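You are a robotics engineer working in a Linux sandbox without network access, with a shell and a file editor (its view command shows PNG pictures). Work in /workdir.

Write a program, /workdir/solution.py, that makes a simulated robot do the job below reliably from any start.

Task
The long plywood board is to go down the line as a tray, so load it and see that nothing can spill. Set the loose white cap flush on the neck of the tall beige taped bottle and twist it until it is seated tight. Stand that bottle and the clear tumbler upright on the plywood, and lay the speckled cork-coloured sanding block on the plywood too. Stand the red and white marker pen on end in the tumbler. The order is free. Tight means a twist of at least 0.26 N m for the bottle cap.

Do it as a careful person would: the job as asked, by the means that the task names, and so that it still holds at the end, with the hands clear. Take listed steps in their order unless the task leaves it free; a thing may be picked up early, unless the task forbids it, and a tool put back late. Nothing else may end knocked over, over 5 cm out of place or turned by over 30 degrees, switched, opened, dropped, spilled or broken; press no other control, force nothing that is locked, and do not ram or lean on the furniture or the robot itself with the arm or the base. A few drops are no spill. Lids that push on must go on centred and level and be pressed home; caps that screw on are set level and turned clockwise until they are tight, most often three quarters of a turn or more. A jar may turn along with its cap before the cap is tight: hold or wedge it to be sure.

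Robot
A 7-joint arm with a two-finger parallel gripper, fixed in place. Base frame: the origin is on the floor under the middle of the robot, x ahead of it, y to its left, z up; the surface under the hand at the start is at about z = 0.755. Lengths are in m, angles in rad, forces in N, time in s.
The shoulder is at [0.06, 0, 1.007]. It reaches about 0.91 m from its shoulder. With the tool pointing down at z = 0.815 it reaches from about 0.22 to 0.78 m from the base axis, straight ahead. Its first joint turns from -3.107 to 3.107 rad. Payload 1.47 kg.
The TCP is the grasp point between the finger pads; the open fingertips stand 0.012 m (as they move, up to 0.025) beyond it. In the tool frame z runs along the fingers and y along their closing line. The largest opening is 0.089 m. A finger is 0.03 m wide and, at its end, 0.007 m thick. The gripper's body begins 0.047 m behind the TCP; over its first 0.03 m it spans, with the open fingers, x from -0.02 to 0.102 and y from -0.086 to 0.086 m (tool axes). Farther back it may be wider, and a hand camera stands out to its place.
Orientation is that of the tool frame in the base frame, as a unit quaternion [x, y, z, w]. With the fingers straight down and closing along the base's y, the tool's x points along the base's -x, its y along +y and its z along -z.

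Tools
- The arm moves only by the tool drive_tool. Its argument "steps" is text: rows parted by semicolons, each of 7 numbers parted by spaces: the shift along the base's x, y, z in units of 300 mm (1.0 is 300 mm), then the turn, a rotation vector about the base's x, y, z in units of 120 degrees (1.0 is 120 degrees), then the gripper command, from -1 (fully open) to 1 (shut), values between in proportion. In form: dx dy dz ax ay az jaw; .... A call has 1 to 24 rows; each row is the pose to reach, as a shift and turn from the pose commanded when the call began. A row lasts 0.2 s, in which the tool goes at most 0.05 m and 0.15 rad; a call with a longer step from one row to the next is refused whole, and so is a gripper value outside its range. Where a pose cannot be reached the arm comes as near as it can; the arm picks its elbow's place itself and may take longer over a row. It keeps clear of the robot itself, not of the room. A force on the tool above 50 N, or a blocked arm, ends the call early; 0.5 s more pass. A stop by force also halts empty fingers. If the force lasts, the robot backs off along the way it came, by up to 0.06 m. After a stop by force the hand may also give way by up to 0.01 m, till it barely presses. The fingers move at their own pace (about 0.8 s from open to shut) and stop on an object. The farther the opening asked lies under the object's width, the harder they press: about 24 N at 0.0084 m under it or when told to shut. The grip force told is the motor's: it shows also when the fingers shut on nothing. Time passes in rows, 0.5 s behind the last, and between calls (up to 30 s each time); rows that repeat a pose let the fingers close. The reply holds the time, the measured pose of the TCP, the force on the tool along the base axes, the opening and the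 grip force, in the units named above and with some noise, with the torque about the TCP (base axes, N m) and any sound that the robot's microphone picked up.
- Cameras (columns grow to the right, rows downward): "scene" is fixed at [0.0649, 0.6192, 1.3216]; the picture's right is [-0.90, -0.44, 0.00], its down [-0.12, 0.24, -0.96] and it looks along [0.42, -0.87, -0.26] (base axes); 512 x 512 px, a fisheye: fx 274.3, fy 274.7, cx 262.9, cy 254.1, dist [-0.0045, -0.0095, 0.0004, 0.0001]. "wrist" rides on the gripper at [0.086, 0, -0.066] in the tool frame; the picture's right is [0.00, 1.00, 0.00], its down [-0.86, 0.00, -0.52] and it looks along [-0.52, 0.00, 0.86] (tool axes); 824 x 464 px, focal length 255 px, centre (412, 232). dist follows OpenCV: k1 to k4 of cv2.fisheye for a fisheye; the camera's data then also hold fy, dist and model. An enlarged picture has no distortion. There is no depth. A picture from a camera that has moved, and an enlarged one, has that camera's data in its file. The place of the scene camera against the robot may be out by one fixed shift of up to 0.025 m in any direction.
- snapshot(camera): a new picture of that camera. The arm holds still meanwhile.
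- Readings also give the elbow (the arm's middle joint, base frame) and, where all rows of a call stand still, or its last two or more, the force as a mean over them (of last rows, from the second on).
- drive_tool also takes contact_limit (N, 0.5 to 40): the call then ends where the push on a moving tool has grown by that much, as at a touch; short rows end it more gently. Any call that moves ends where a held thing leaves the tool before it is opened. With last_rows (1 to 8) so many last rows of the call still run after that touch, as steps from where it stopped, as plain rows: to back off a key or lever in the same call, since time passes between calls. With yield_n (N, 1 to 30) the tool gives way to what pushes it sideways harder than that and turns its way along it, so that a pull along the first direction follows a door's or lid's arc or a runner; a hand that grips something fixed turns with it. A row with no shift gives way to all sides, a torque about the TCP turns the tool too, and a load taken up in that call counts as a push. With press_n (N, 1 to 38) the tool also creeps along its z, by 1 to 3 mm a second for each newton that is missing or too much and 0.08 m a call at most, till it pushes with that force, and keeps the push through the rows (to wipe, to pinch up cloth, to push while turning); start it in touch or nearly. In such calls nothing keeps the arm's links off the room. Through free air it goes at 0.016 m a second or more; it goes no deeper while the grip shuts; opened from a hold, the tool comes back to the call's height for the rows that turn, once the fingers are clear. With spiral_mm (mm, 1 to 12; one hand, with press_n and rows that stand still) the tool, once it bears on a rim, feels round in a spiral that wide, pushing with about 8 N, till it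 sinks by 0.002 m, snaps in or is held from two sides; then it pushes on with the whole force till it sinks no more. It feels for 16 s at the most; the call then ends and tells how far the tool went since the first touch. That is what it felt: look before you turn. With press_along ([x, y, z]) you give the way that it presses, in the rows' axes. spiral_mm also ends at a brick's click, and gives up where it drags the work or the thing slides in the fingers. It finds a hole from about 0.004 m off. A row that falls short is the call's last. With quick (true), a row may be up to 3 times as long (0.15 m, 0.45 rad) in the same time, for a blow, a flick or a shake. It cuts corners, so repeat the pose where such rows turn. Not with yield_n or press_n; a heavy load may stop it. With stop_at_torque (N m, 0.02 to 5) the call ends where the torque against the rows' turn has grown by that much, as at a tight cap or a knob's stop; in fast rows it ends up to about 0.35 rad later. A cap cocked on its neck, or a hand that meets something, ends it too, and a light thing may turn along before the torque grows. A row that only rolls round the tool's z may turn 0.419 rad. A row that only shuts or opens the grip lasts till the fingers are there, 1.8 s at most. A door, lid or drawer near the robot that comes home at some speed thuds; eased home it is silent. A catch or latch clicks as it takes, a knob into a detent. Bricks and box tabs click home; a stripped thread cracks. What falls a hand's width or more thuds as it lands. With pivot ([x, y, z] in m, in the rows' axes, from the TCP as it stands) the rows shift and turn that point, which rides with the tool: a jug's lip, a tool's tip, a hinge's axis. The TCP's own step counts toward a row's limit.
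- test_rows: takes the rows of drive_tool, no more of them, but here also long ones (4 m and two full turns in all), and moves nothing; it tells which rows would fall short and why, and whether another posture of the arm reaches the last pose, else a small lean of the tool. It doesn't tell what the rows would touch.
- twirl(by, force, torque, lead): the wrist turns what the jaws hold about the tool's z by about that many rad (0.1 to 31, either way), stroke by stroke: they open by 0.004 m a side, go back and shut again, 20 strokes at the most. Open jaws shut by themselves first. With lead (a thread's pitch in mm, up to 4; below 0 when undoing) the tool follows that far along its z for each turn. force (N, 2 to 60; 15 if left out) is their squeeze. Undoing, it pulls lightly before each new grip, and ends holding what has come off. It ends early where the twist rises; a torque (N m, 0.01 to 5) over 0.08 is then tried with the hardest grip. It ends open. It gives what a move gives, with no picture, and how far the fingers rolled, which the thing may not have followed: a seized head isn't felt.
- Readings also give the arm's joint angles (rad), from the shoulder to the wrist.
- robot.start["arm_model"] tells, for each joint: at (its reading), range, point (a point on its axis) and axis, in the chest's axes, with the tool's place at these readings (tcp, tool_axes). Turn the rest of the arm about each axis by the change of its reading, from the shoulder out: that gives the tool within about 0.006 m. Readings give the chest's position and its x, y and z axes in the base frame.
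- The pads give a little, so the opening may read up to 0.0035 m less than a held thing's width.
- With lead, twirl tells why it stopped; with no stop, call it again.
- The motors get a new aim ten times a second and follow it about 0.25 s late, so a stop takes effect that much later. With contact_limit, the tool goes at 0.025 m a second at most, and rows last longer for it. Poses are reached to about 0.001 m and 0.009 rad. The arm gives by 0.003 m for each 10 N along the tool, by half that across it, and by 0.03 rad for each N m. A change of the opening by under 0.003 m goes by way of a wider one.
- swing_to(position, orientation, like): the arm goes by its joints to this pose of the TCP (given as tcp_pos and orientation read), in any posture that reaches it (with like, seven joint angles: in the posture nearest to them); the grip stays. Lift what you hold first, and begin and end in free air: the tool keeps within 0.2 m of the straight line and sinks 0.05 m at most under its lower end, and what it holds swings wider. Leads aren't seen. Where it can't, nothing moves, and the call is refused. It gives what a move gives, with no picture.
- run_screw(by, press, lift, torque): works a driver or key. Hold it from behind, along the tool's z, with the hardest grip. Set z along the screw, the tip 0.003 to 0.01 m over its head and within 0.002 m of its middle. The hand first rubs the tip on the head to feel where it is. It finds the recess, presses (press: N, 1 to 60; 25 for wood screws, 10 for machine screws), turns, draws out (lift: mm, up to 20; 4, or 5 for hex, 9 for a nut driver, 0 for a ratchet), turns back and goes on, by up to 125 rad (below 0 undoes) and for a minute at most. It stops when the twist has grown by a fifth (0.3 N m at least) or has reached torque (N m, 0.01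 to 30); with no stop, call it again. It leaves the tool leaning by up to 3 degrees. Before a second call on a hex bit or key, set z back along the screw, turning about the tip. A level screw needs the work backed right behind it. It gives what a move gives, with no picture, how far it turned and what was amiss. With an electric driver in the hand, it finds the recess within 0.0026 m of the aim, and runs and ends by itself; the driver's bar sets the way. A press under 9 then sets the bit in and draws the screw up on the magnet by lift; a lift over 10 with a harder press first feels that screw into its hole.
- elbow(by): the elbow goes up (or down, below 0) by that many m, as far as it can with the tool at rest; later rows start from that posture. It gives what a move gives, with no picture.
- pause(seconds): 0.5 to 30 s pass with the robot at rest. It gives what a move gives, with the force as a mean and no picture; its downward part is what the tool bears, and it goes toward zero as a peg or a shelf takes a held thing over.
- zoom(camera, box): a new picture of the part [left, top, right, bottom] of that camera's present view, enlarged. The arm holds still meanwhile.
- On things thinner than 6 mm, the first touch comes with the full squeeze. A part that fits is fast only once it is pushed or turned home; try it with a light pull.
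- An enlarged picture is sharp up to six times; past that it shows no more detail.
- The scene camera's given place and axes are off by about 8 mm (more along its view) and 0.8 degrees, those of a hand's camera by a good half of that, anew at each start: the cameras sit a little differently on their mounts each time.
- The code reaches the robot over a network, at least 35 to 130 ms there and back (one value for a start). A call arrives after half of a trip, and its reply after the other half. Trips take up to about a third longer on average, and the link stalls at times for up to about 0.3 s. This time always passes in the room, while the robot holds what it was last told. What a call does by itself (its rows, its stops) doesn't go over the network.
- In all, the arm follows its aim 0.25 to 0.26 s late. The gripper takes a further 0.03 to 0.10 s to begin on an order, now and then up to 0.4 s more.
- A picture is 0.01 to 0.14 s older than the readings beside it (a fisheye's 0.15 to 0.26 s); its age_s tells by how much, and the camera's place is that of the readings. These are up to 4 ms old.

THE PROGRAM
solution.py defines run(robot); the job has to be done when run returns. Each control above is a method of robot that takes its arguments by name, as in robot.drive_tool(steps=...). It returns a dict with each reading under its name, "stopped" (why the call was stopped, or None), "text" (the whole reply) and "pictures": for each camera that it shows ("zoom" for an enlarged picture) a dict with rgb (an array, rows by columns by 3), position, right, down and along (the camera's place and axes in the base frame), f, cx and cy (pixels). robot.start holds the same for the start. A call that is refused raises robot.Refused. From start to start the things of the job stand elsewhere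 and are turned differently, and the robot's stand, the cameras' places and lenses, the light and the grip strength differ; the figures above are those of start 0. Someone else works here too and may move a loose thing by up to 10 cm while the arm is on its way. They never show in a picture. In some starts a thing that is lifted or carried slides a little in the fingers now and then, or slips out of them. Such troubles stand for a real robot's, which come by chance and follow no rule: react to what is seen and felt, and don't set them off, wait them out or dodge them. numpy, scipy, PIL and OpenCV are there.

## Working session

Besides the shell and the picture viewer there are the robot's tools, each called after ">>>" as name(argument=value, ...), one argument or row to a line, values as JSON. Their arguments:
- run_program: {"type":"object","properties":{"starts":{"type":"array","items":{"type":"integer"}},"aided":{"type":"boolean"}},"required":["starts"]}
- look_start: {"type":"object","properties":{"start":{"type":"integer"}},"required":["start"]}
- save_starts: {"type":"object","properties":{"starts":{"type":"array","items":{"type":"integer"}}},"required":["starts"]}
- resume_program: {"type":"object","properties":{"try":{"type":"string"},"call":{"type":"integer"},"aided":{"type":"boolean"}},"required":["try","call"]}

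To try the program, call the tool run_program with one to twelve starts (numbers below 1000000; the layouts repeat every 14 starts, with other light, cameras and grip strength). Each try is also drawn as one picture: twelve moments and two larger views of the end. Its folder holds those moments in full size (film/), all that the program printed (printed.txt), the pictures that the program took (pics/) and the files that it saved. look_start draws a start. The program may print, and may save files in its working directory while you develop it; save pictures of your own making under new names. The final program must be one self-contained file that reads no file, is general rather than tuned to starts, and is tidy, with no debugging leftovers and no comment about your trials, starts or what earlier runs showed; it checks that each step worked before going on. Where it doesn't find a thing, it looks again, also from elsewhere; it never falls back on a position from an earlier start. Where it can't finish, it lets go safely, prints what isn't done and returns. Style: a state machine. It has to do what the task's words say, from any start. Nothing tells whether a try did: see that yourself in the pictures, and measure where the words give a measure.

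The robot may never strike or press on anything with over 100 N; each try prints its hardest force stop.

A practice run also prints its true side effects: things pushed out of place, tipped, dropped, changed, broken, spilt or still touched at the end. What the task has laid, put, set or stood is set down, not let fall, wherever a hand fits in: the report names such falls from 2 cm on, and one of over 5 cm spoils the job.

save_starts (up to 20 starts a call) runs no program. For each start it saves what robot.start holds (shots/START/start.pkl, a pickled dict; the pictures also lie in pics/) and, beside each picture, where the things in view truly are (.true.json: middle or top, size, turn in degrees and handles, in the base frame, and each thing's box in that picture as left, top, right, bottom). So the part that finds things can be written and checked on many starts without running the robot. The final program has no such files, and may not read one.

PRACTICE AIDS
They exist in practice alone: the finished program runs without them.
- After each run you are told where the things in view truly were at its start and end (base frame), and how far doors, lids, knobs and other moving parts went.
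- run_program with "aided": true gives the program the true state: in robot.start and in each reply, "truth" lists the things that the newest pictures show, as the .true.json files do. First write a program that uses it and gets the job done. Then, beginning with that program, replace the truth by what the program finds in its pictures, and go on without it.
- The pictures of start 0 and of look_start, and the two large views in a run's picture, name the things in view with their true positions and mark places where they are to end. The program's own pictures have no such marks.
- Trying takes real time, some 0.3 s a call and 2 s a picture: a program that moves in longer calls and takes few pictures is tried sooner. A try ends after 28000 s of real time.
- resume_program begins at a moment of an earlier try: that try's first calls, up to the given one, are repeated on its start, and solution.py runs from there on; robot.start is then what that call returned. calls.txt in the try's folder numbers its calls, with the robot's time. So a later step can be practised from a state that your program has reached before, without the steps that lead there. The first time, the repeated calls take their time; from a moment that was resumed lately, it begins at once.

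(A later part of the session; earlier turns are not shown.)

```bash
cd /workdir; ls; cat dev/build.sh; wc -l dev/p*.py; cat dev/p1_head.py
```

```text
dev
pics
runs
shots
solution.py
start0
#!/bin/sh
cd /workdir && cat dev/p1_head.py dev/p2_vision.py dev/p3_motion.py dev/p4_plan.py dev/p5_planner.py dev/p6_job.py "$@" > solution.py && python -c "import solution" && wc -l solution.py
  126 dev/p1_head.py
  344 dev/p2_vision.py
  236 dev/p3_motion.py
  126 dev/p4_plan.py
  254 dev/p5_planner.py
  416 dev/p6_job.py
   10 dev/pk.py
 1512 total
"""Load the plywood tray with the sanding block, the tumbler with the marker in it and the capped bottle.

The hand camera surveys the bench, calibrates its own mount and finds the things by their shapes and
colours. A state machine then takes the chores one by one: look, plan, grip, carry, set down, check.
The cap gets its last twist on the rubber belt, where a downward push keeps the bottle from turning.
Lengths are in m, angles in rad, forces in N.
"""
import collections
import contextlib
import copy
import enum
import itertools
import math
from dataclasses import dataclass, replace

import cv2
import numpy as np
from scipy.optimize import least_squares
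from scipy.spatial import cKDTree
from scipy.spatial.transform import Rotation

UP = np.array([0.0, 0.0, 1.0])
STILL = np.zeros(3)

# The bench: the heights of its steel ledge, its belt and the board on that, and the square that is searched.
LEDGE_TOP, BELT_TOP, BOARD_TOP = 0.755, 0.747, 0.753
BENCH_MIDDLE, BENCH_HALF = np.array([0.45, 0.15, 0.752]), 0.75

# The things of the job.
BOARD_LENGTH, BOARD_WIDTH = 0.364, 0.135
BLOCK_LENGTH, BLOCK_WIDTH, BLOCK_HEIGHT = 0.110, 0.062, 0.030
MARKER_LENGTH, MARKER_RADIUS = 0.135, 0.009
TUMBLER_RADIUS, TUMBLER_HEIGHT = 0.040, 0.092
CAP_RADIUS, CAP_HEIGHT = 0.0165, 0.016
BOTTLE_RADIUS, BOTTLE_HEIGHT, CAPPED_HEIGHT = 0.029, 0.253, 0.257
CAP_ENTRY, TUMBLER_FLOOR = 0.009, 0.014

# The hand, in the tool frame.
FULL_OPENING = 0.0888
CAMERA_PLACE = np.array([0.086, 0.0, -0.066])
CAMERA_AXES = np.array([[0.0, -0.856, -0.517], [1.0, 0.0, 0.0], [0.0, -0.517, 0.856]])
CAMERA_TILT = math.radians(31.1)
PICTURE_SIZE, FOCAL_LENGTH = np.array([824, 464]), 255.0

# The arm.
ELBOW_RANGE = (0.75, 2.85)
SAFE_HEIGHT = 1.12


def turn(vector):
    """The rotation matrix of a rotation vector."""
    return cv2.Rodrigues(np.asarray(vector, float))[0]


def turn_between(start, end):
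    """The rotation vector, in base axes, that takes one orientation to another."""
    return Rotation.from_matrix(end @ start.T).as_rotvec()


def lean(azimuth, tilt):
    """Tool axes with the camera on the side of `azimuth` and the fingers tilted that way from straight down."""
    return turn(azimuth * UP) @ turn([0.0, -tilt, 0.0]) @ np.diag([1.0, -1.0, -1.0])


def heading(angle):
    return np.array([math.cos(angle), math.sin(angle), 0.0])


def bearing(vector):
    return math.atan2(vector[1], vector[0])


def wrap(angle):
    return (angle + math.pi) % (2 * math.pi) - math.pi


def apart(a, b):
    """The level distance between two points."""
    return math.hypot(a[0] - b[0], a[1] - b[1])


def at_height(point, z):
    return np.array([point[0], point[1], z])


def finger_reach(opening):
    """How far the fingertips stand beyond the TCP at an opening."""
    return float(np.interp(opening, [0.0, 0.018, 0.034, 0.049, 0.067, 0.080, 0.089],
                           [0.0244, 0.0255, 0.0248, 0.0230, 0.0196, 0.0158, 0.0124]))


def hand_boxes(opening):
    """The hand as boxes (lowest corner, highest corner); the two fingers come first."""
    pad, tip = opening / 2, finger_reach(opening)
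    knuckle = 0.056 + 0.36 * opening
    sides = [((-0.015, pad, tip - 0.042), (0.015, pad + 0.011, tip)),
             ((-0.015, pad, tip - 0.060), (0.015, pad + 0.022, tip - 0.030)),
             ((-0.010, 0.020, -0.095), (0.010, knuckle, -0.042))]
    boxes = []
    for low, high in sides:
        boxes += [(low, high), ((low[0], -high[1], low[2]), (high[0], -low[1], high[2]))]
    boxes += [((-0.024, -0.050, -0.085), (0.024, 0.050, -0.047)),
              ((-0.038, -0.050, -0.190), (0.038, 0.050, -0.085)),
              ((-0.058, -0.018, -0.125), (-0.030, 0.018, -0.087)),
              ((0.035, -0.006, -0.135), (0.080, 0.006, -0.095)),
              ((0.076, -0.015, -0.102), (0.113, 0.015, -0.064))]
    return np.array(boxes)


def corners(box):
    return np.array(list(itertools.product(*box.T)))


@dataclass
class Thing:
    """Where a thing is: the middle of its underside and the way its axis points. A fallen cap may lie `awry`."""
    kind: str
    foot: np.ndarray
    yaw: float = 0.0
    awry: str = ""

    @property
    def grip(self):
        return GRIPS[self.awry or self.kind]
```

```bash
cd /workdir; cat dev/p6_job.py
```

```text
# ---------------------------------------------------------------------------------------------------------------
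# The job
# ---------------------------------------------------------------------------------------------------------------

class State(enum.Enum):
    SURVEY = enum.auto()
    CHOOSE = enum.auto()
    PICK = enum.auto()
    DELIVER = enum.auto()
    CHECK = enum.auto()
    SCREW = enum.auto()
    TIGHTEN = enum.auto()
    INSPECT = enum.auto()
    RECOVER = enum.auto()
    END = enum.auto()


@dataclass(frozen=True)
class Chore:
    name: str
    state: State
    kind: str
    goal: str = ""
    needs: "Chore" = None


LAY_BLOCK = Chore("lay the block on the board", State.PICK, "block", "board")
STAND_TUMBLER = Chore("stand the tumbler on the board", State.PICK, "tumbler", "board")
STAND_MARKER = Chore("stand the marker in the tumbler", State.PICK, "marker", "tumbler", STAND_TUMBLER)
BOTTLE_TO_BELT = Chore("stand the bottle on the belt", State.PICK, "bottle", "belt")
SET_CAP = Chore("set the cap on the bottle", State.PICK, "cap", "bottle", BOTTLE_TO_BELT)
SCREW_CAP = Chore("screw the cap down", State.SCREW, "bottle", needs=SET_CAP)
TIGHTEN_CAP = Chore("twist the cap tight", State.TIGHTEN, "bottle", needs=SCREW_CAP)
STAND_BOTTLE = Chore("stand the bottle on the board", State.PICK, "bottle", "board", BOTTLE_TO_BELT)
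CHORES = [LAY_BLOCK, STAND_TUMBLER, STAND_MARKER, BOTTLE_TO_BELT, SET_CAP, SCREW_CAP, TIGHTEN_CAP, STAND_BOTTLE]
TURN_CAP = Chore("give the fallen cap a quarter turn", State.PICK, "cap", "belt")
ATTEMPTS = 8

# Survey views: bearing from the board's, distance from the shoulder, height, twist and elevation (degrees).
SURVEY_VIEWS = [(28, 0.42, 1.27, 0, 0), (14, 0.62, 1.23, 0, -20), (0, 0.62, 1.24, 0, 10), (10, 0.50, 1.24, -80, 0),
                (-25, 0.42, 1.27, 0, 0), (-25, 0.50, 1.24, 80, 0), (-38, 0.60, 1.23, 0, -20), (-55, 0.40, 1.27, 0, 0)]
CLOSE, AROUND = 0.012, 0.12
LEEWAY = {"board": 0.012, "block": 0.012, "marker": 0.012, "tumbler": 0.006, "cap": 0.005, "bottle": 0.005}
LIGHT_PUSH, FIRM_PUSH = 9.0, 37.0
WANTED_TORQUE, LEAST_TORQUE = 0.36, 0.30


class Job:
    """The state machine. Each state is the method of its name and returns the next state."""

    def __init__(self, robot):
        self.arm = Arm(robot)
        self.bench = Bench()
        self.planner = Planner(self.arm.kinematics, self.bench)
        self.done, self.attempts = set(), collections.Counter()
        self.chore = self.hold = None
        self.capped = False

    def run(self):
        state = State.SURVEY
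        while state is not State.END:
            try:
                state = getattr(self, state.name.lower())()
            except (Trouble, self.arm.robot.Refused) as trouble:
                print(f"{state.name}: {trouble}")
                state = State.END if state is State.RECOVER else State.RECOVER
        log("attempts", [self.attempts[c] for c in CHORES], "cpu", round(time.process_time()))
        for chore in CHORES:
            if chore not in self.done:
                print(f"Not done: {chore.name}.")

    # The states.

    def survey(self):
        """Find the board, look over the bench around it, and find the other things and the clutter."""
        self.attempts[State.SURVEY] += 1
        pictures = []
        for azimuth in (28, -5, 60):
            pictures.append(self.survey_view(math.radians(azimuth), 0.36, 1.27, 0, 25))
            foot, _, score = match(FROM_AFAR["board"], pictures, BENCH_MIDDLE, BENCH_HALF)[0]
            if score > FROM_AFAR["board"].enough:
                break
        else:
            raise Trouble("the board is not in sight")
        pictures += self.look_round(foot)
        if not self.arm.camera.calibrate(pictures):
            raise Trouble("the camera could not be calibrated")
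        for kind, look in FROM_AFAR.items():
            foot, yaw, score = match(look, pictures, BENCH_MIDDLE, BENCH_HALF)[0]
            if score > look.enough or kind == "board":
                self.bench.note(Thing(kind, at_height(foot, BOARD_TOP if kind == "board" else self.bench.support(foot)), yaw))
            if kind == "board":
                self.arm.camera.balance(self.bench.belt_colour(*self.bench.from_above(pictures)))
        self.bench.chart(pictures)
        self.done.add(State.SURVEY)
        return State.CHOOSE

    def choose(self):
        """Take up the first chore that is still open and can be done."""
        if State.SURVEY not in self.done:
            return State.SURVEY if self.attempts[State.SURVEY] < 3 else State.END
        for chore in CHORES:
            if chore not in self.done and chore.needs in {None, *self.done} and self.attempts[chore] < ATTEMPTS:
                self.chore = chore
                self.attempts[chore] += 1
                return chore.state
        return State.END if State.INSPECT in self.done or self.attempts[State.INSPECT] >= 3 else State.INSPECT

    def pick(self):
        """Look at the thing, go down around it, make sure that it is still there, and grip it."""
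        kind, goal = self.chore.kind, self.chore.goal
        if goal != "belt":
            self.locate(goal)
        if kind == "tumbler" and "bottle" in self.bench.things:
            self.locate("bottle")
        thing = self.locate(kind)
        if thing.awry:
            self.chore = TURN_CAP
        self.close_on(kind, self.planner.pick(thing, self.chore.goal), thing.grip)
        self.hold = Hold(self.bench.things[kind], self.arm.pose)
        return State.DELIVER

    def deliver(self):
        """Carry the held thing to its goal, look whether that is still there, and set the thing down."""
        goal = self.chore.goal
        for _ in range(4):
            _, pose = self.planner.set_down(self.hold, goal)
            if pose is None:
                raise Trouble(f"no place for the {self.chore.kind} is within reach")
            entry = pose.raised(ENTRIES[goal])
            self.carry(self.planner.lookout(self.hold, entry) if goal == "tumbler" else entry)
            if goal == "belt" or self.stays(goal):
                break
        else:
            raise Trouble(f"the {goal} does not stay in its place")
        if goal == "bottle":
            self.fit_cap()
        else:
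            self.carry(entry)
            self.put_down(pose, 0.02)
        self.let_go()
        return State.CHECK

    def check(self):
        """See that the chore's thing is where it belongs."""
        if not self.holds(self.chore):
            raise Trouble(f"the {self.chore.kind} is not where it belongs")
        self.done.add(self.chore)
        return State.CHOOSE

    def screw(self):
        """Grip the cap from straight above and run it down its thread under a light push."""
        grip = GRIPS["cap"]
        self.close_on("bottle", self.over_cap(0.005 - CAP_HEIGHT + finger_reach(grip.width), 2.5), grip)
        self.arm.bear(LIGHT_PUSH)
        before = self.arm.position[2]
        torque = self.arm.roll(24, 0.22, press_n=LIGHT_PUSH, stop_at_torque=0.2)
        sunk = before - self.arm.position[2]
        log("sunk", round(sunk, 4), self.arm.reply["stopped"], torque)
        self.arm.bear(1.0)
        self.let_go()
        if sunk < 0.001 and torque < 0.06 and self.attempts[TIGHTEN_CAP] == 0:
            raise Trouble("the cap did not sink as it turned")
        self.done.add(SCREW_CAP)
        return State.CHOOSE

    def tighten(self):
        """Bear on the cap's top with the fingertips, so that the bottle cannot turn along, and twist it tight."""
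        top = self.approach("bottle", self.over_cap(finger_reach(0.014), 1.0), GRIPS["cap"].opening)
        self.arm.set_jaws(0.014)
        touched = self.arm.lower(top - 0.006 * UP, 3.0, 0.002)
        log("cap top", (1000 * (self.arm.position - top)).round(1))
        if not touched:
            raise Trouble("the fingertips did not meet the cap")
        self.arm.bear(FIRM_PUSH)
        torque = 0.0
        for _ in range(8):
            felt = self.arm.roll(4, 0.04)
            log("twist", self.arm.force, self.arm.reply["ft_torque"])
            sliding, torque = torque > max(felt - 0.02, 0.15), max(torque, felt)
            if sliding or torque > WANTED_TORQUE:
                break
        self.arm.bear(1.0)
        self.arm.rise(0.01)
        self.let_go()
        if torque < LEAST_TORQUE:
            self.done.discard(SCREW_CAP)
            raise Trouble("the cap did not come tight")
        print(f"The cap took a twist of {torque:.2f} N m.")
        self.done.add(TIGHTEN_CAP)
        return State.CHOOSE

    def inspect(self):
        """Look at the loaded board once more, and open again any chore whose result has not lasted."""
        self.attempts[State.INSPECT] += 1
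        undone = {chore for chore in (LAY_BLOCK, STAND_TUMBLER, STAND_MARKER, STAND_BOTTLE)
                  if chore in self.done and not self.holds(chore)}
        self.done -= undone
        if not undone:
            self.done.add(State.INSPECT)
        return State.CHOOSE

    def recover(self):
        """Put back whatever is still in the hand, open it and rise."""
        if self.hold and self.gripping():
            grasp = self.hold.grasp
            self.carry(grasp.raised(0.025))
            self.put_down(grasp, 0.03)
        self.let_go()
        return State.CHOOSE

    # Looking.

    def survey_view(self, azimuth, distance, height, twist, elevation):
        place = at_height(self.arm.kinematics.shoulder, height) + distance * heading(azimuth)
        self.arm.swing(camera_pose(place, azimuth + math.radians(twist), math.radians(elevation)))
        return self.arm.snapshot()

    def look_round(self, board):
        pictures = []
        for offset, *view in SURVEY_VIEWS:
            with contextlib.suppress(Trouble):
                pictures.append(self.survey_view(self.arm.kinematics.outward(board) + math.radians(offset), *view))
        return pictures

    def spot(self, kind, guess, yaw=None):
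        """Look for a thing from where the hand is: closely at a guess, else around it and closely at what fits best."""
        names = {"cap": ["cap", "cap on its side"], "bottle": ["capped bottle" if self.capped else "bottle"]}
        looks = {name: FROM_NEAR[name] for name in names.get(kind, [kind])}
        height, radius = max((look.layers[0][0], look.radius) for look in looks.values())
        hidden = [self.hold.outline(self.arm.pose)] if self.hold else []
        if kind == "board":
            hidden += [shape(thing) for thing in self.bench.things.values() if thing.kind != "board"]
        for half, hint in ((CLOSE, yaw), (AROUND, None), (CLOSE, None)):
            picture = self.arm.zoom(guess + height * UP, half + radius + 0.01).without(hidden)
            found = {name: recognise(look, picture, guess, half, self.bench.support, hint) for name, look in looks.items()}
            name = max(found, key=lambda name: found[name][2] - looks[name].enough)
            foot, yaw, score = found[name]
            log(f"spot {name} {foot.round(4)} yaw {math.degrees(yaw):.0f} score {score:.2f} off {1000 * apart(foot, guess):.1f} {half}")
            if half == AROUND:
                guess = foot
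            elif score > looks[name].enough and apart(foot, guess) < CLOSE:
                return self.cap_as_seen(name, picture, foot, yaw) if kind == "cap" else Thing(kind, foot, yaw)
        return None

    def cap_as_seen(self, name, picture, foot, yaw):
        """How the cap lies. On its side, its yaw is that of its top, which is taken to face as it was left."""
        if name == "cap":
            return Thing("cap", foot, 0.0, "upturned cap" if hollow_side_up(picture, foot) else "")
        left = self.bench.things.get("cap", Thing("cap", foot)).yaw
        return Thing("cap", foot, yaw + math.pi * (math.cos(yaw - left) < 0), name)

    def guesses(self, kind):
        """Where to look for a thing: where it was last, and then wherever a new survey suggests."""
        if kind in self.bench.things:
            yield self.bench.things[kind].foot
        pictures = self.look_round(self.bench.things["board"].foot)
        for foot, _, _ in match(FROM_AFAR[kind], pictures, BENCH_MIDDLE, BENCH_HALF, count=3):
            yield foot

    def locate(self, kind):
        """Find a thing and measure its place from overhead."""
        for guess in self.guesses(kind):
            for side in range(2):
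                thing = self.view(kind, guess, side)
                if thing and apart(thing.foot, guess) > 0.02:
                    thing = self.view(kind, thing.foot, side)
                if thing:
                    self.bench.note(thing)
                    return thing
        raise Trouble(f"the {kind} is not to be found")

    def view(self, kind, guess, side):
        pose = next(itertools.islice(self.planner.views(guess), side, None), None)
        if pose is None:
            return None
        self.arm.swing(pose)
        return self.spot(kind, guess)

    def stays(self, kind):
        """Note where a thing is seen now, and tell whether that is still about where it was taken to be.

        The block and a cap that lies awry are hard to measure from near, so their places from overhead are kept.
        """
        known = self.bench.things[kind]
        thing = known if known.awry else self.spot(kind, known.foot, known.yaw)
        if thing is None:
            raise Trouble(f"the {kind} is no longer in sight")
        unmoved = apart(thing.foot, known.foot) < LEEWAY[kind] and abs(math.sin(thing.yaw - known.yaw)) < 0.1
        self.bench.note(known if unmoved and kind == "block" else thing)
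        return unmoved

    def holds(self, chore):
        """Whether the result of a chore is seen to be there."""
        if chore is STAND_MARKER:
            tumbler, pictures = self.bench.things["tumbler"], []
            for pose in self.planner.views(tumbler.foot):
                self.arm.swing(pose)
                pictures.append(self.arm.zoom(tumbler.foot + 0.07 * UP, 0.12))
                if any(marker_stands([other, pictures[-1]], tumbler) for other in pictures[:-1]):
                    return True
            return False
        if chore is SET_CAP:
            self.capped = self.view("bottle", self.bench.things["bottle"].foot, 0) is not None
            return self.capped
        thing = self.locate(chore.kind)
        if chore.goal == "board":
            self.stays("board")
            return inside_board(self.bench.things["board"], shape(thing)).min() > -0.007
        return self.bench.inside_belt(thing.foot) > BOTTLE_RADIUS

    # Handling.

    def gripping(self):
        return abs(self.arm.opening - self.hold.grip.width) < 0.008

    def over_cap(self, height, twist):
        """The upright pose at a height over the top of the seated cap."""
        foot = self.locate("bottle").foot
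        return Pose(foot + (CAPPED_HEIGHT + height) * UP, self.arm.kinematics.outward(foot) + twist)

    def approach(self, kind, pose, opening):
        """Hover over a pose at a thing and look whether that is still there. Gives the pose's corrected place."""
        self.arm.swing(self.planner.high_over(pose))
        self.arm.set_jaws(opening)
        self.arm.move(pose.raised(HOVER))
        expected = self.bench.things[kind].foot
        if not self.stays(kind):
            raise Trouble(f"the {kind} has been moved")
        return pose.position + self.bench.things[kind].foot - expected

    def close_on(self, kind, grasp, grip):
        """Come down around a thing and shut the fingers. From down there, only round things can be told."""
        if self.arm.lower(self.approach(kind, grasp, grip.opening), 4.0, 0.004):
            self.planner.failed.append(grasp)
            raise Trouble(f"the hand touched something on its way to the {kind}")
        if not FROM_NEAR[kind].period and grasp.tilt >= 0 and not self.stays(kind):
            raise Trouble(f"the {kind} has been moved")
        self.arm.set_jaws(0.0)
        log("grasp", kind, np.degrees([self.arm.kinematics.twist(self.arm.pose), self.arm.pose.tilt]).round(), self.arm.opening, self.arm.reply["grip_force"], self.arm.reply["joint angles"])
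        if abs(self.arm.opening - grip.width) > 0.005:
            raise Trouble(f"the fingers did not close on the {kind}")

    def carry(self, end):
        start = self.arm.pose
        if apart(start.position, end.position) < 0.02 and start.position[2] > end.position[2] - 0.01:
            stops = [end]
        else:
            lift = max(LEDGE_TOP + 0.025 - self.hold.outline(start)[:, 2].min(), 0.0)
            stops = self.planner.route(self.hold, start, end, lift)
        log("route", [(stop.position.round(3).tolist(), round(float(self.arm.kinematics.twist(stop)), 1)) for stop in stops])
        for stop in stops:
            self.arm.move(stop, 0.03)
            if not self.gripping():
                raise Trouble(f"the {self.hold.thing.kind} slipped out of the fingers")
        log("", self.arm.reply["joint angles"])

    def put_down(self, pose, tolerance):
        """Lower the held thing until it is felt to stand, about where it should."""
        touched = self.arm.lower(pose.position - 0.01 * UP, 3.0, 0.0025)
        log("put down", touched, round(1000 * (self.arm.position[2] - pose.position[2]), 1), self.arm.force, self.arm.opening)
        if not touched or self.arm.position[2] - pose.position[2] > tolerance:
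            raise Trouble(f"the {self.chore.kind} did not come to rest where it should")

    def fit_cap(self):
        """Lower the cap onto the neck. Each time that it meets the rim, lift it and try the likeliest place left."""
        seat = self.hold.pose_for(self.planner.spots("cap", "bottle")[0][1], self.arm.pose.azimuth)
        offsets = level_grid(STILL, 0.005, 0.00025).reshape(-1, 3)
        along, across = (offsets @ heading(seat.azimuth + angle) for angle in (0.0, math.pi / 2))
        likelihood = 1 / (1 + (along / 0.0012) ** 2 + (across / 0.0008) ** 2)
        rim = seat.position[2] + CAP_ENTRY
        for _ in range(16):
            touched = self.arm.lower(seat.position + offsets[likelihood.argmax()] - 0.008 * UP, 3.0, 0.0012)
            log("fit cap", touched, (1000 * offsets[likelihood.argmax()]).round(1), (1000 * (self.arm.position - seat.position)).round(1))
            if not touched:
                break
            if self.arm.position[2] < rim - 0.006:
                return
            rim = max(rim, self.arm.position[2])
            distances = np.linalg.norm((seat.position + offsets - self.arm.position)[:, :2], axis=1)
            likelihood *= 1 - 0.85 * np.exp(-(distances / 0.001) ** 2)
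            self.arm.drive([((CAP_ENTRY + 0.006) * row / 4 * UP, STILL) for row in range(1, 5)])
        raise Trouble("the cap did not go onto the neck")

    def let_go(self):
        """Open the fingers where they are, and rise clear of the bench."""
        if self.hold:
            thing = self.hold.left_at(self.arm.pose)
            if self.gripping() and self.chore is STAND_MARKER and thing.foot[2] > LEDGE_TOP + 0.005:
                self.bench.things.pop("marker")
                thing = replace(self.bench.things["tumbler"], kind="standing marker")
            if self.gripping() and self.chore is SET_CAP and thing.foot[2] > LEDGE_TOP + 0.1:
                self.bench.things.pop("cap")
                self.capped = True
            else:
                self.bench.things[thing.kind] = replace(thing, foot=at_height(thing.foot, self.bench.support(thing.foot)))
            self.hold = None
        self.arm.set_jaws(min(self.arm.opening + 0.022, FULL_OPENING))
        if self.arm.position[2] < SAFE_HEIGHT - 0.01:
            self.retreat()
        self.arm.set_jaws(FULL_OPENING)

    def retreat(self):
        """Rise straight up, and where the arm's posture does not allow more of that, toward the shoulder."""
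        self.arm.rise(0.04)
        try:
            self.arm.move(self.planner.high_over(self.arm.pose))
        except Trouble:
            inward = -0.12 * heading(self.arm.kinematics.outward(self.arm.position))
            self.arm.move(self.planner.high_over(self.arm.pose.shifted(inward)))


def run(robot):
    Job(robot).run()
```

```bash
cd /workdir; cat dev/p3_motion.py; cat dev/log.py; cat dev/e26.py
```

```text
# ---------------------------------------------------------------------------------------------------------------
# Moving
# ---------------------------------------------------------------------------------------------------------------

class Trouble(Exception):
    """A step did not work."""


@dataclass
class Pose:
    """A pose of the tool whose closing line is level."""
    position: np.ndarray
    azimuth: float
    tilt: float = 0.0

    @property
    def axes(self):
        return lean(self.azimuth, self.tilt)

    def shifted(self, by):
        return replace(self, position=self.position + by)

    def raised(self, by):
        return self.shifted(by * UP)


class Kinematics:
    """The arm's geometry, to tell beforehand what it reaches and where its links will be."""

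    def __init__(self, start):
        model = start["arm_model"]
        chest, chest_axes = np.array(start["chest position"]), np.array(start["chest axes"])
        self.points = chest + np.array(model["point"]) @ chest_axes
        self.shafts = np.array(model["axis"]) @ chest_axes
        self.shafts /= np.linalg.norm(self.shafts, axis=1, keepdims=True)
        self.tcp = chest + np.array(model["tcp"]) @ chest_axes
        self.tool = Rotation.from_matrix((np.array(model["tool_axes"]) @ chest_axes).T).as_matrix()
        self.readings = np.array(model["at"])
        self.limits = np.array(model["range"]) + [0.1, -0.1]
        self.limits[3] = ELBOW_RANGE
        self.shoulder = self.points[1]
        wrist = (self.points[5] - self.tcp) @ self.tool
        self.wrist_behind, self.wrist_aside = -wrist[2], math.hypot(*wrist[:2])
        self.reach = np.linalg.norm(self.forward(np.eye(7)[3] * ELBOW_RANGE[0])[2][5] - self.shoulder)

    def outward(self, point):
        return bearing(point - self.shoulder)

    def twist(self, pose):
        """How far the hand is turned from having its camera on the outside."""
        return wrap(pose.azimuth - self.outward(pose.position))

    def forward(self, joints):
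        """The TCP, the tool's axes, and a point on each joint's shaft with that shaft's direction."""
        axes, shift, points, shafts = np.eye(3), np.zeros(3), [], []
        for point, shaft, angle in zip(self.points, self.shafts, joints - self.readings):
            points.append(axes @ point + shift)
            shafts.append(axes @ shaft)
            axes = axes @ turn(shaft * angle)
            shift = points[-1] - axes @ point
        return axes @ self.tcp + shift, axes @ self.tool, np.array(points), np.array(shafts)

    def solve(self, pose, joints=None):
        """Joint angles for a pose, with the elbow up or near the given ones; None if it is out of reach."""
        ease, wanted = np.array([1.0, 1.0, 0.4, 1.0, 1.0, 1.0, 1.0]), pose.axes
        x, y, z = (self.shoulder - pose.position) @ wanted
        if math.hypot(math.hypot(x, y) - self.wrist_aside, z + self.wrist_behind) > self.reach:
            return None
        if joints is None:
            joints = np.array([self.outward(pose.position), 0.0, 0.0, 1.6, 0.0, 1.3, -self.twist(pose)])
        for _ in range(40):
            tcp, axes, points, shafts = self.forward(joints)
            miss = np.r_[pose.position - tcp, 0.3 * cv2.Rodrigues(wanted @ axes.T)[0].ravel()]
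            if np.linalg.norm(miss) < 5e-4:
                return joints
            jacobian = np.vstack([np.cross(shafts, tcp - points).T, 0.3 * shafts.T]) * ease
            change = ease * (jacobian.T @ np.linalg.solve(jacobian @ jacobian.T + 1e-4 * np.eye(6), miss))
            joints = np.clip(joints + change * min(1.0, 0.4 / np.abs(change).max()), *self.limits.T)
        return None

    def links(self, joints):
        """Points along the middle of the forearm and the wrist."""
        tcp, axes, points, shafts = self.forward(joints)
        return np.vstack([points[5] - np.linspace(0.0, 0.32, 9)[:, None] * shafts[4],
                          np.linspace(points[5], tcp - 0.24 * axes[:, 2], 3)])

    def between(self, start, end, shares):
        """Poses on the straight line between two. The twist goes the way that the wrist can, ahead of any tilting."""
        poses, tilting = [], abs(end.tilt - start.tilt) > 0.1
        for share in shares:
            position = start.position + share * (end.position - start.position)
            left = max(1 - share / 0.85, 0.0) ** 1.5 if tilting else 1 - share
            twist = self.twist(end) + left * (self.twist(start) - self.twist(end))
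            poses.append(Pose(position, self.outward(position) + twist, start.tilt + share * (end.tilt - start.tilt)))
        return poses


class Arm:
    """The robot's controls, in metres and radians."""

    def __init__(self, robot):
        self.robot = robot
        self.reply = robot.start
        self.kinematics = Kinematics(robot.start)
        self.camera = Camera()
        self.aperture = FULL_OPENING
        self.aim = self.position

    @property
    def position(self):
        return np.array(self.reply["tcp_pos"])

    @property
    def axes(self):
        return Rotation.from_quat(self.reply["orientation"]).as_matrix()

    @property
    def pose(self):
        axes = self.axes
        azimuth = bearing(axes[:, 1]) + math.pi / 2
        return Pose(self.position, azimuth, math.atan2(axes[:, 2] @ heading(azimuth), -axes[2, 2]))

    @property
    def opening(self):
        return self.reply["gripper_width"]

    @property
    def force(self):
        return np.array(self.reply.get("mean force", self.reply["ft_force"]))

    def drive(self, rows, **options):
        """Run rows of (shift, rotation vector) from the commanded pose. Gives the reason if they were stopped."""
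        jaw = 1 - 2 * self.aperture / FULL_OPENING
        steps = "; ".join(" ".join(f"{value:.6f}" for value in (*shift / 0.3, *spin / math.radians(120), jaw))
                          for shift, spin in rows)
        self.reply = self.robot.drive_tool(steps=steps, **options)
        log("stop:", self.reply["stopped"]) if self.reply["stopped"] and "force on the tool changed" not in self.reply["stopped"] else None
        self.aim = self.aim + rows[-1][0]
        if self.reply["stopped"] or "press_n" in options or np.linalg.norm(self.aim - self.position) > 0.004:
            self.aim = self.position
        return self.reply["stopped"]

    def rest(self, rows=3):
        self.drive([(STILL, STILL)] * rows)

    def set_jaws(self, aperture):
        self.aperture = aperture
        self.rest()

    def move(self, target, pace=0.045):
        """Go straight to a pose, gently at both ends and by at most `pace` in a row."""
        start = self.pose
        roll = turn_between(start.axes, self.axes)
        for count in itertools.count(2):
            shares = (1 - np.cos(np.linspace(0, math.pi, count + 1))) / 2
            path = [(pose.position, turn((1 - share) * roll) @ pose.axes)
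                    for share, pose in zip(shares, self.kinematics.between(start, target, shares))]
            if all(np.linalg.norm(b[0] - a[0]) <= pace and np.linalg.norm(turn_between(a[1], b[1])) <= 0.12
                   for a, b in zip(path, path[1:])):
                break
        for first in range(1, len(path), 24):
            stopped = self.drive([(position - self.aim, turn_between(self.axes, axes))
                                  for position, axes in path[first:first + 24]])
            if stopped:
                raise Trouble(f"a move was stopped: {stopped}")
        self.confirm(target)

    def swing(self, target):
        """Go to a pose high over the bench: by the joints, which also sets the posture straight, or else straight."""
        joints = self.kinematics.solve(target)
        if joints is None:
            raise Trouble("a pose is out of reach")
        try:
            self.reply = self.robot.swing_to(position=target.position.tolist(), like=joints.tolist(),
                                             orientation=Rotation.from_matrix(target.axes).as_quat().tolist())
            self.aim = target.position
            self.confirm(target)
        except self.robot.Refused:
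            log("swing refused", joints, self.reply["joint angles"])
            self.move(target)

    def confirm(self, target):
        if (np.linalg.norm(target.position - self.position) > 0.008
                or np.linalg.norm(turn_between(self.axes, target.axes)) > 0.06):
            log("short", target, self.position, self.reply["joint angles"], self.reply["text"][:300])
            raise Trouble("the arm fell short of its aim")

    def lower(self, end, limit, pace=0.003):
        """Go down to a point close to straight below, or until the push grows by `limit`. Tells whether it touched."""
        while True:
            start = self.position
            aside, depth = at_height(end - self.aim, 0.0), min(start[2] - end[2], 24 * pace)
            count = max(math.ceil(depth / pace - 1e-6), 2)
            rows = [(aside * min(row / 2, 1) - UP * depth * row / count, STILL) for row in range(1, count + 1)]
            if self.drive(rows, contact_limit=limit):
                return True
            if depth > 0.004 and start[2] - self.position[2] < depth / 2:
                raise Trouble("the arm does not go down")
            if depth < 24 * pace:
                return False

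    def bear(self, push):
        """Push along the fingers with a force, giving way sideways so that what is under them does not lean."""
        for _ in range(4):
            self.drive([(STILL, STILL)] * 12, press_n=push, yield_n=1.0)
            if abs(self.force[2] - push) < 2.0 and np.linalg.norm(self.force[:2]) < 1.0:
                break
        log("bear", push, _, self.force)

    def rise(self, by):
        """Go straight up, gently at first."""
        self.drive([(by * (row / 5) ** 2 * UP, STILL) for row in range(1, 6)])

    def roll(self, rows, step, **options):
        """Turn clockwise about the upright, by `step` in each row. Gives the torque that is felt against it."""
        self.drive([(STILL, -step * row * UP) for row in range(1, rows + 1)], **options)
        return self.reply["ft_torque"][2]

    def settle(self):
        self.reply = self.robot.pause(seconds=0.5)

    def snapshot(self):
        self.settle()
        return Picture(self.robot.snapshot(camera="wrist")["pictures"]["wrist"], self.camera, self.opening)

    def zoom(self, point, radius):
        """An enlarged picture of what lies within `radius` of a point."""
        self.settle()
        local = (self.axes.T @ (point - self.position) - CAMERA_PLACE) @ CAMERA_AXES
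        depth = max(local[2], 0.04)
        half = np.clip(FOCAL_LENGTH * radius / depth, 40, PICTURE_SIZE / 2)
        middle = np.clip(PICTURE_SIZE / 2 + FOCAL_LENGTH * local[:2] / depth, half, PICTURE_SIZE - half)
        reply = self.robot.zoom(camera="wrist", box=[int(edge) for edge in (*middle - half, *middle + half)])
        return Picture(reply["pictures"]["zoom"], self.camera, self.opening)


import time
np.set_printoptions(precision=4, suppress=True, linewidth=200)
_lines = []
_print = print
def log(*a):
    _lines.append('  ' + ' '.join(str(x) for x in a))
def print(*a):
    _lines.append(' '.join(str(x) for x in a)); _print(*a)
_run = run
def run(robot):
    try:
        _run(robot)
    finally:
        open('log.txt', 'w').write('\n'.join(_lines) + '\n')

CHORES[:] = [BOTTLE_TO_BELT, SET_CAP, SCREW_CAP, TIGHTEN_CAP]
_roll = Arm.roll
_k = [0]
def rel(arm):
    T = {t["name"]: t for t in arm.robot.zoom(camera="wrist", box=[100, 0, 724, 464])["truth"]}
    try: return (T["bottle cap"]["yaw"] - T["taped bottle"]["yaw"]) % 360, T["taped bottle"]["yaw"], T["bottle cap"]["centre"][2]
    except KeyError: return list(T)
def roll(self, rows, step, **o):
    if rows == 24 and _k[0] == 0: rows = 15
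    if rows == 24 or rows == 15: log("R before", rel(self))
    _k[0] += 1
    t = _roll(self, rows, step, **o)
    log("R", rows, t, self.force.round(1), self.reply["ft_torque"][:2], rel(self), (self.reply["stopped"] or "")[:40])
    return t
Arm.roll = roll
_t = Job.tighten
def tighten(self):
    try: _t(self)
    except Trouble as e: print(e)
    if self.attempts[TIGHTEN_CAP] < 5:
        self.done.discard(TIGHTEN_CAP); self.done.add(SCREW_CAP)
    else: return State.END
    return State.CHOOSE
Job.tighten = tighten
```

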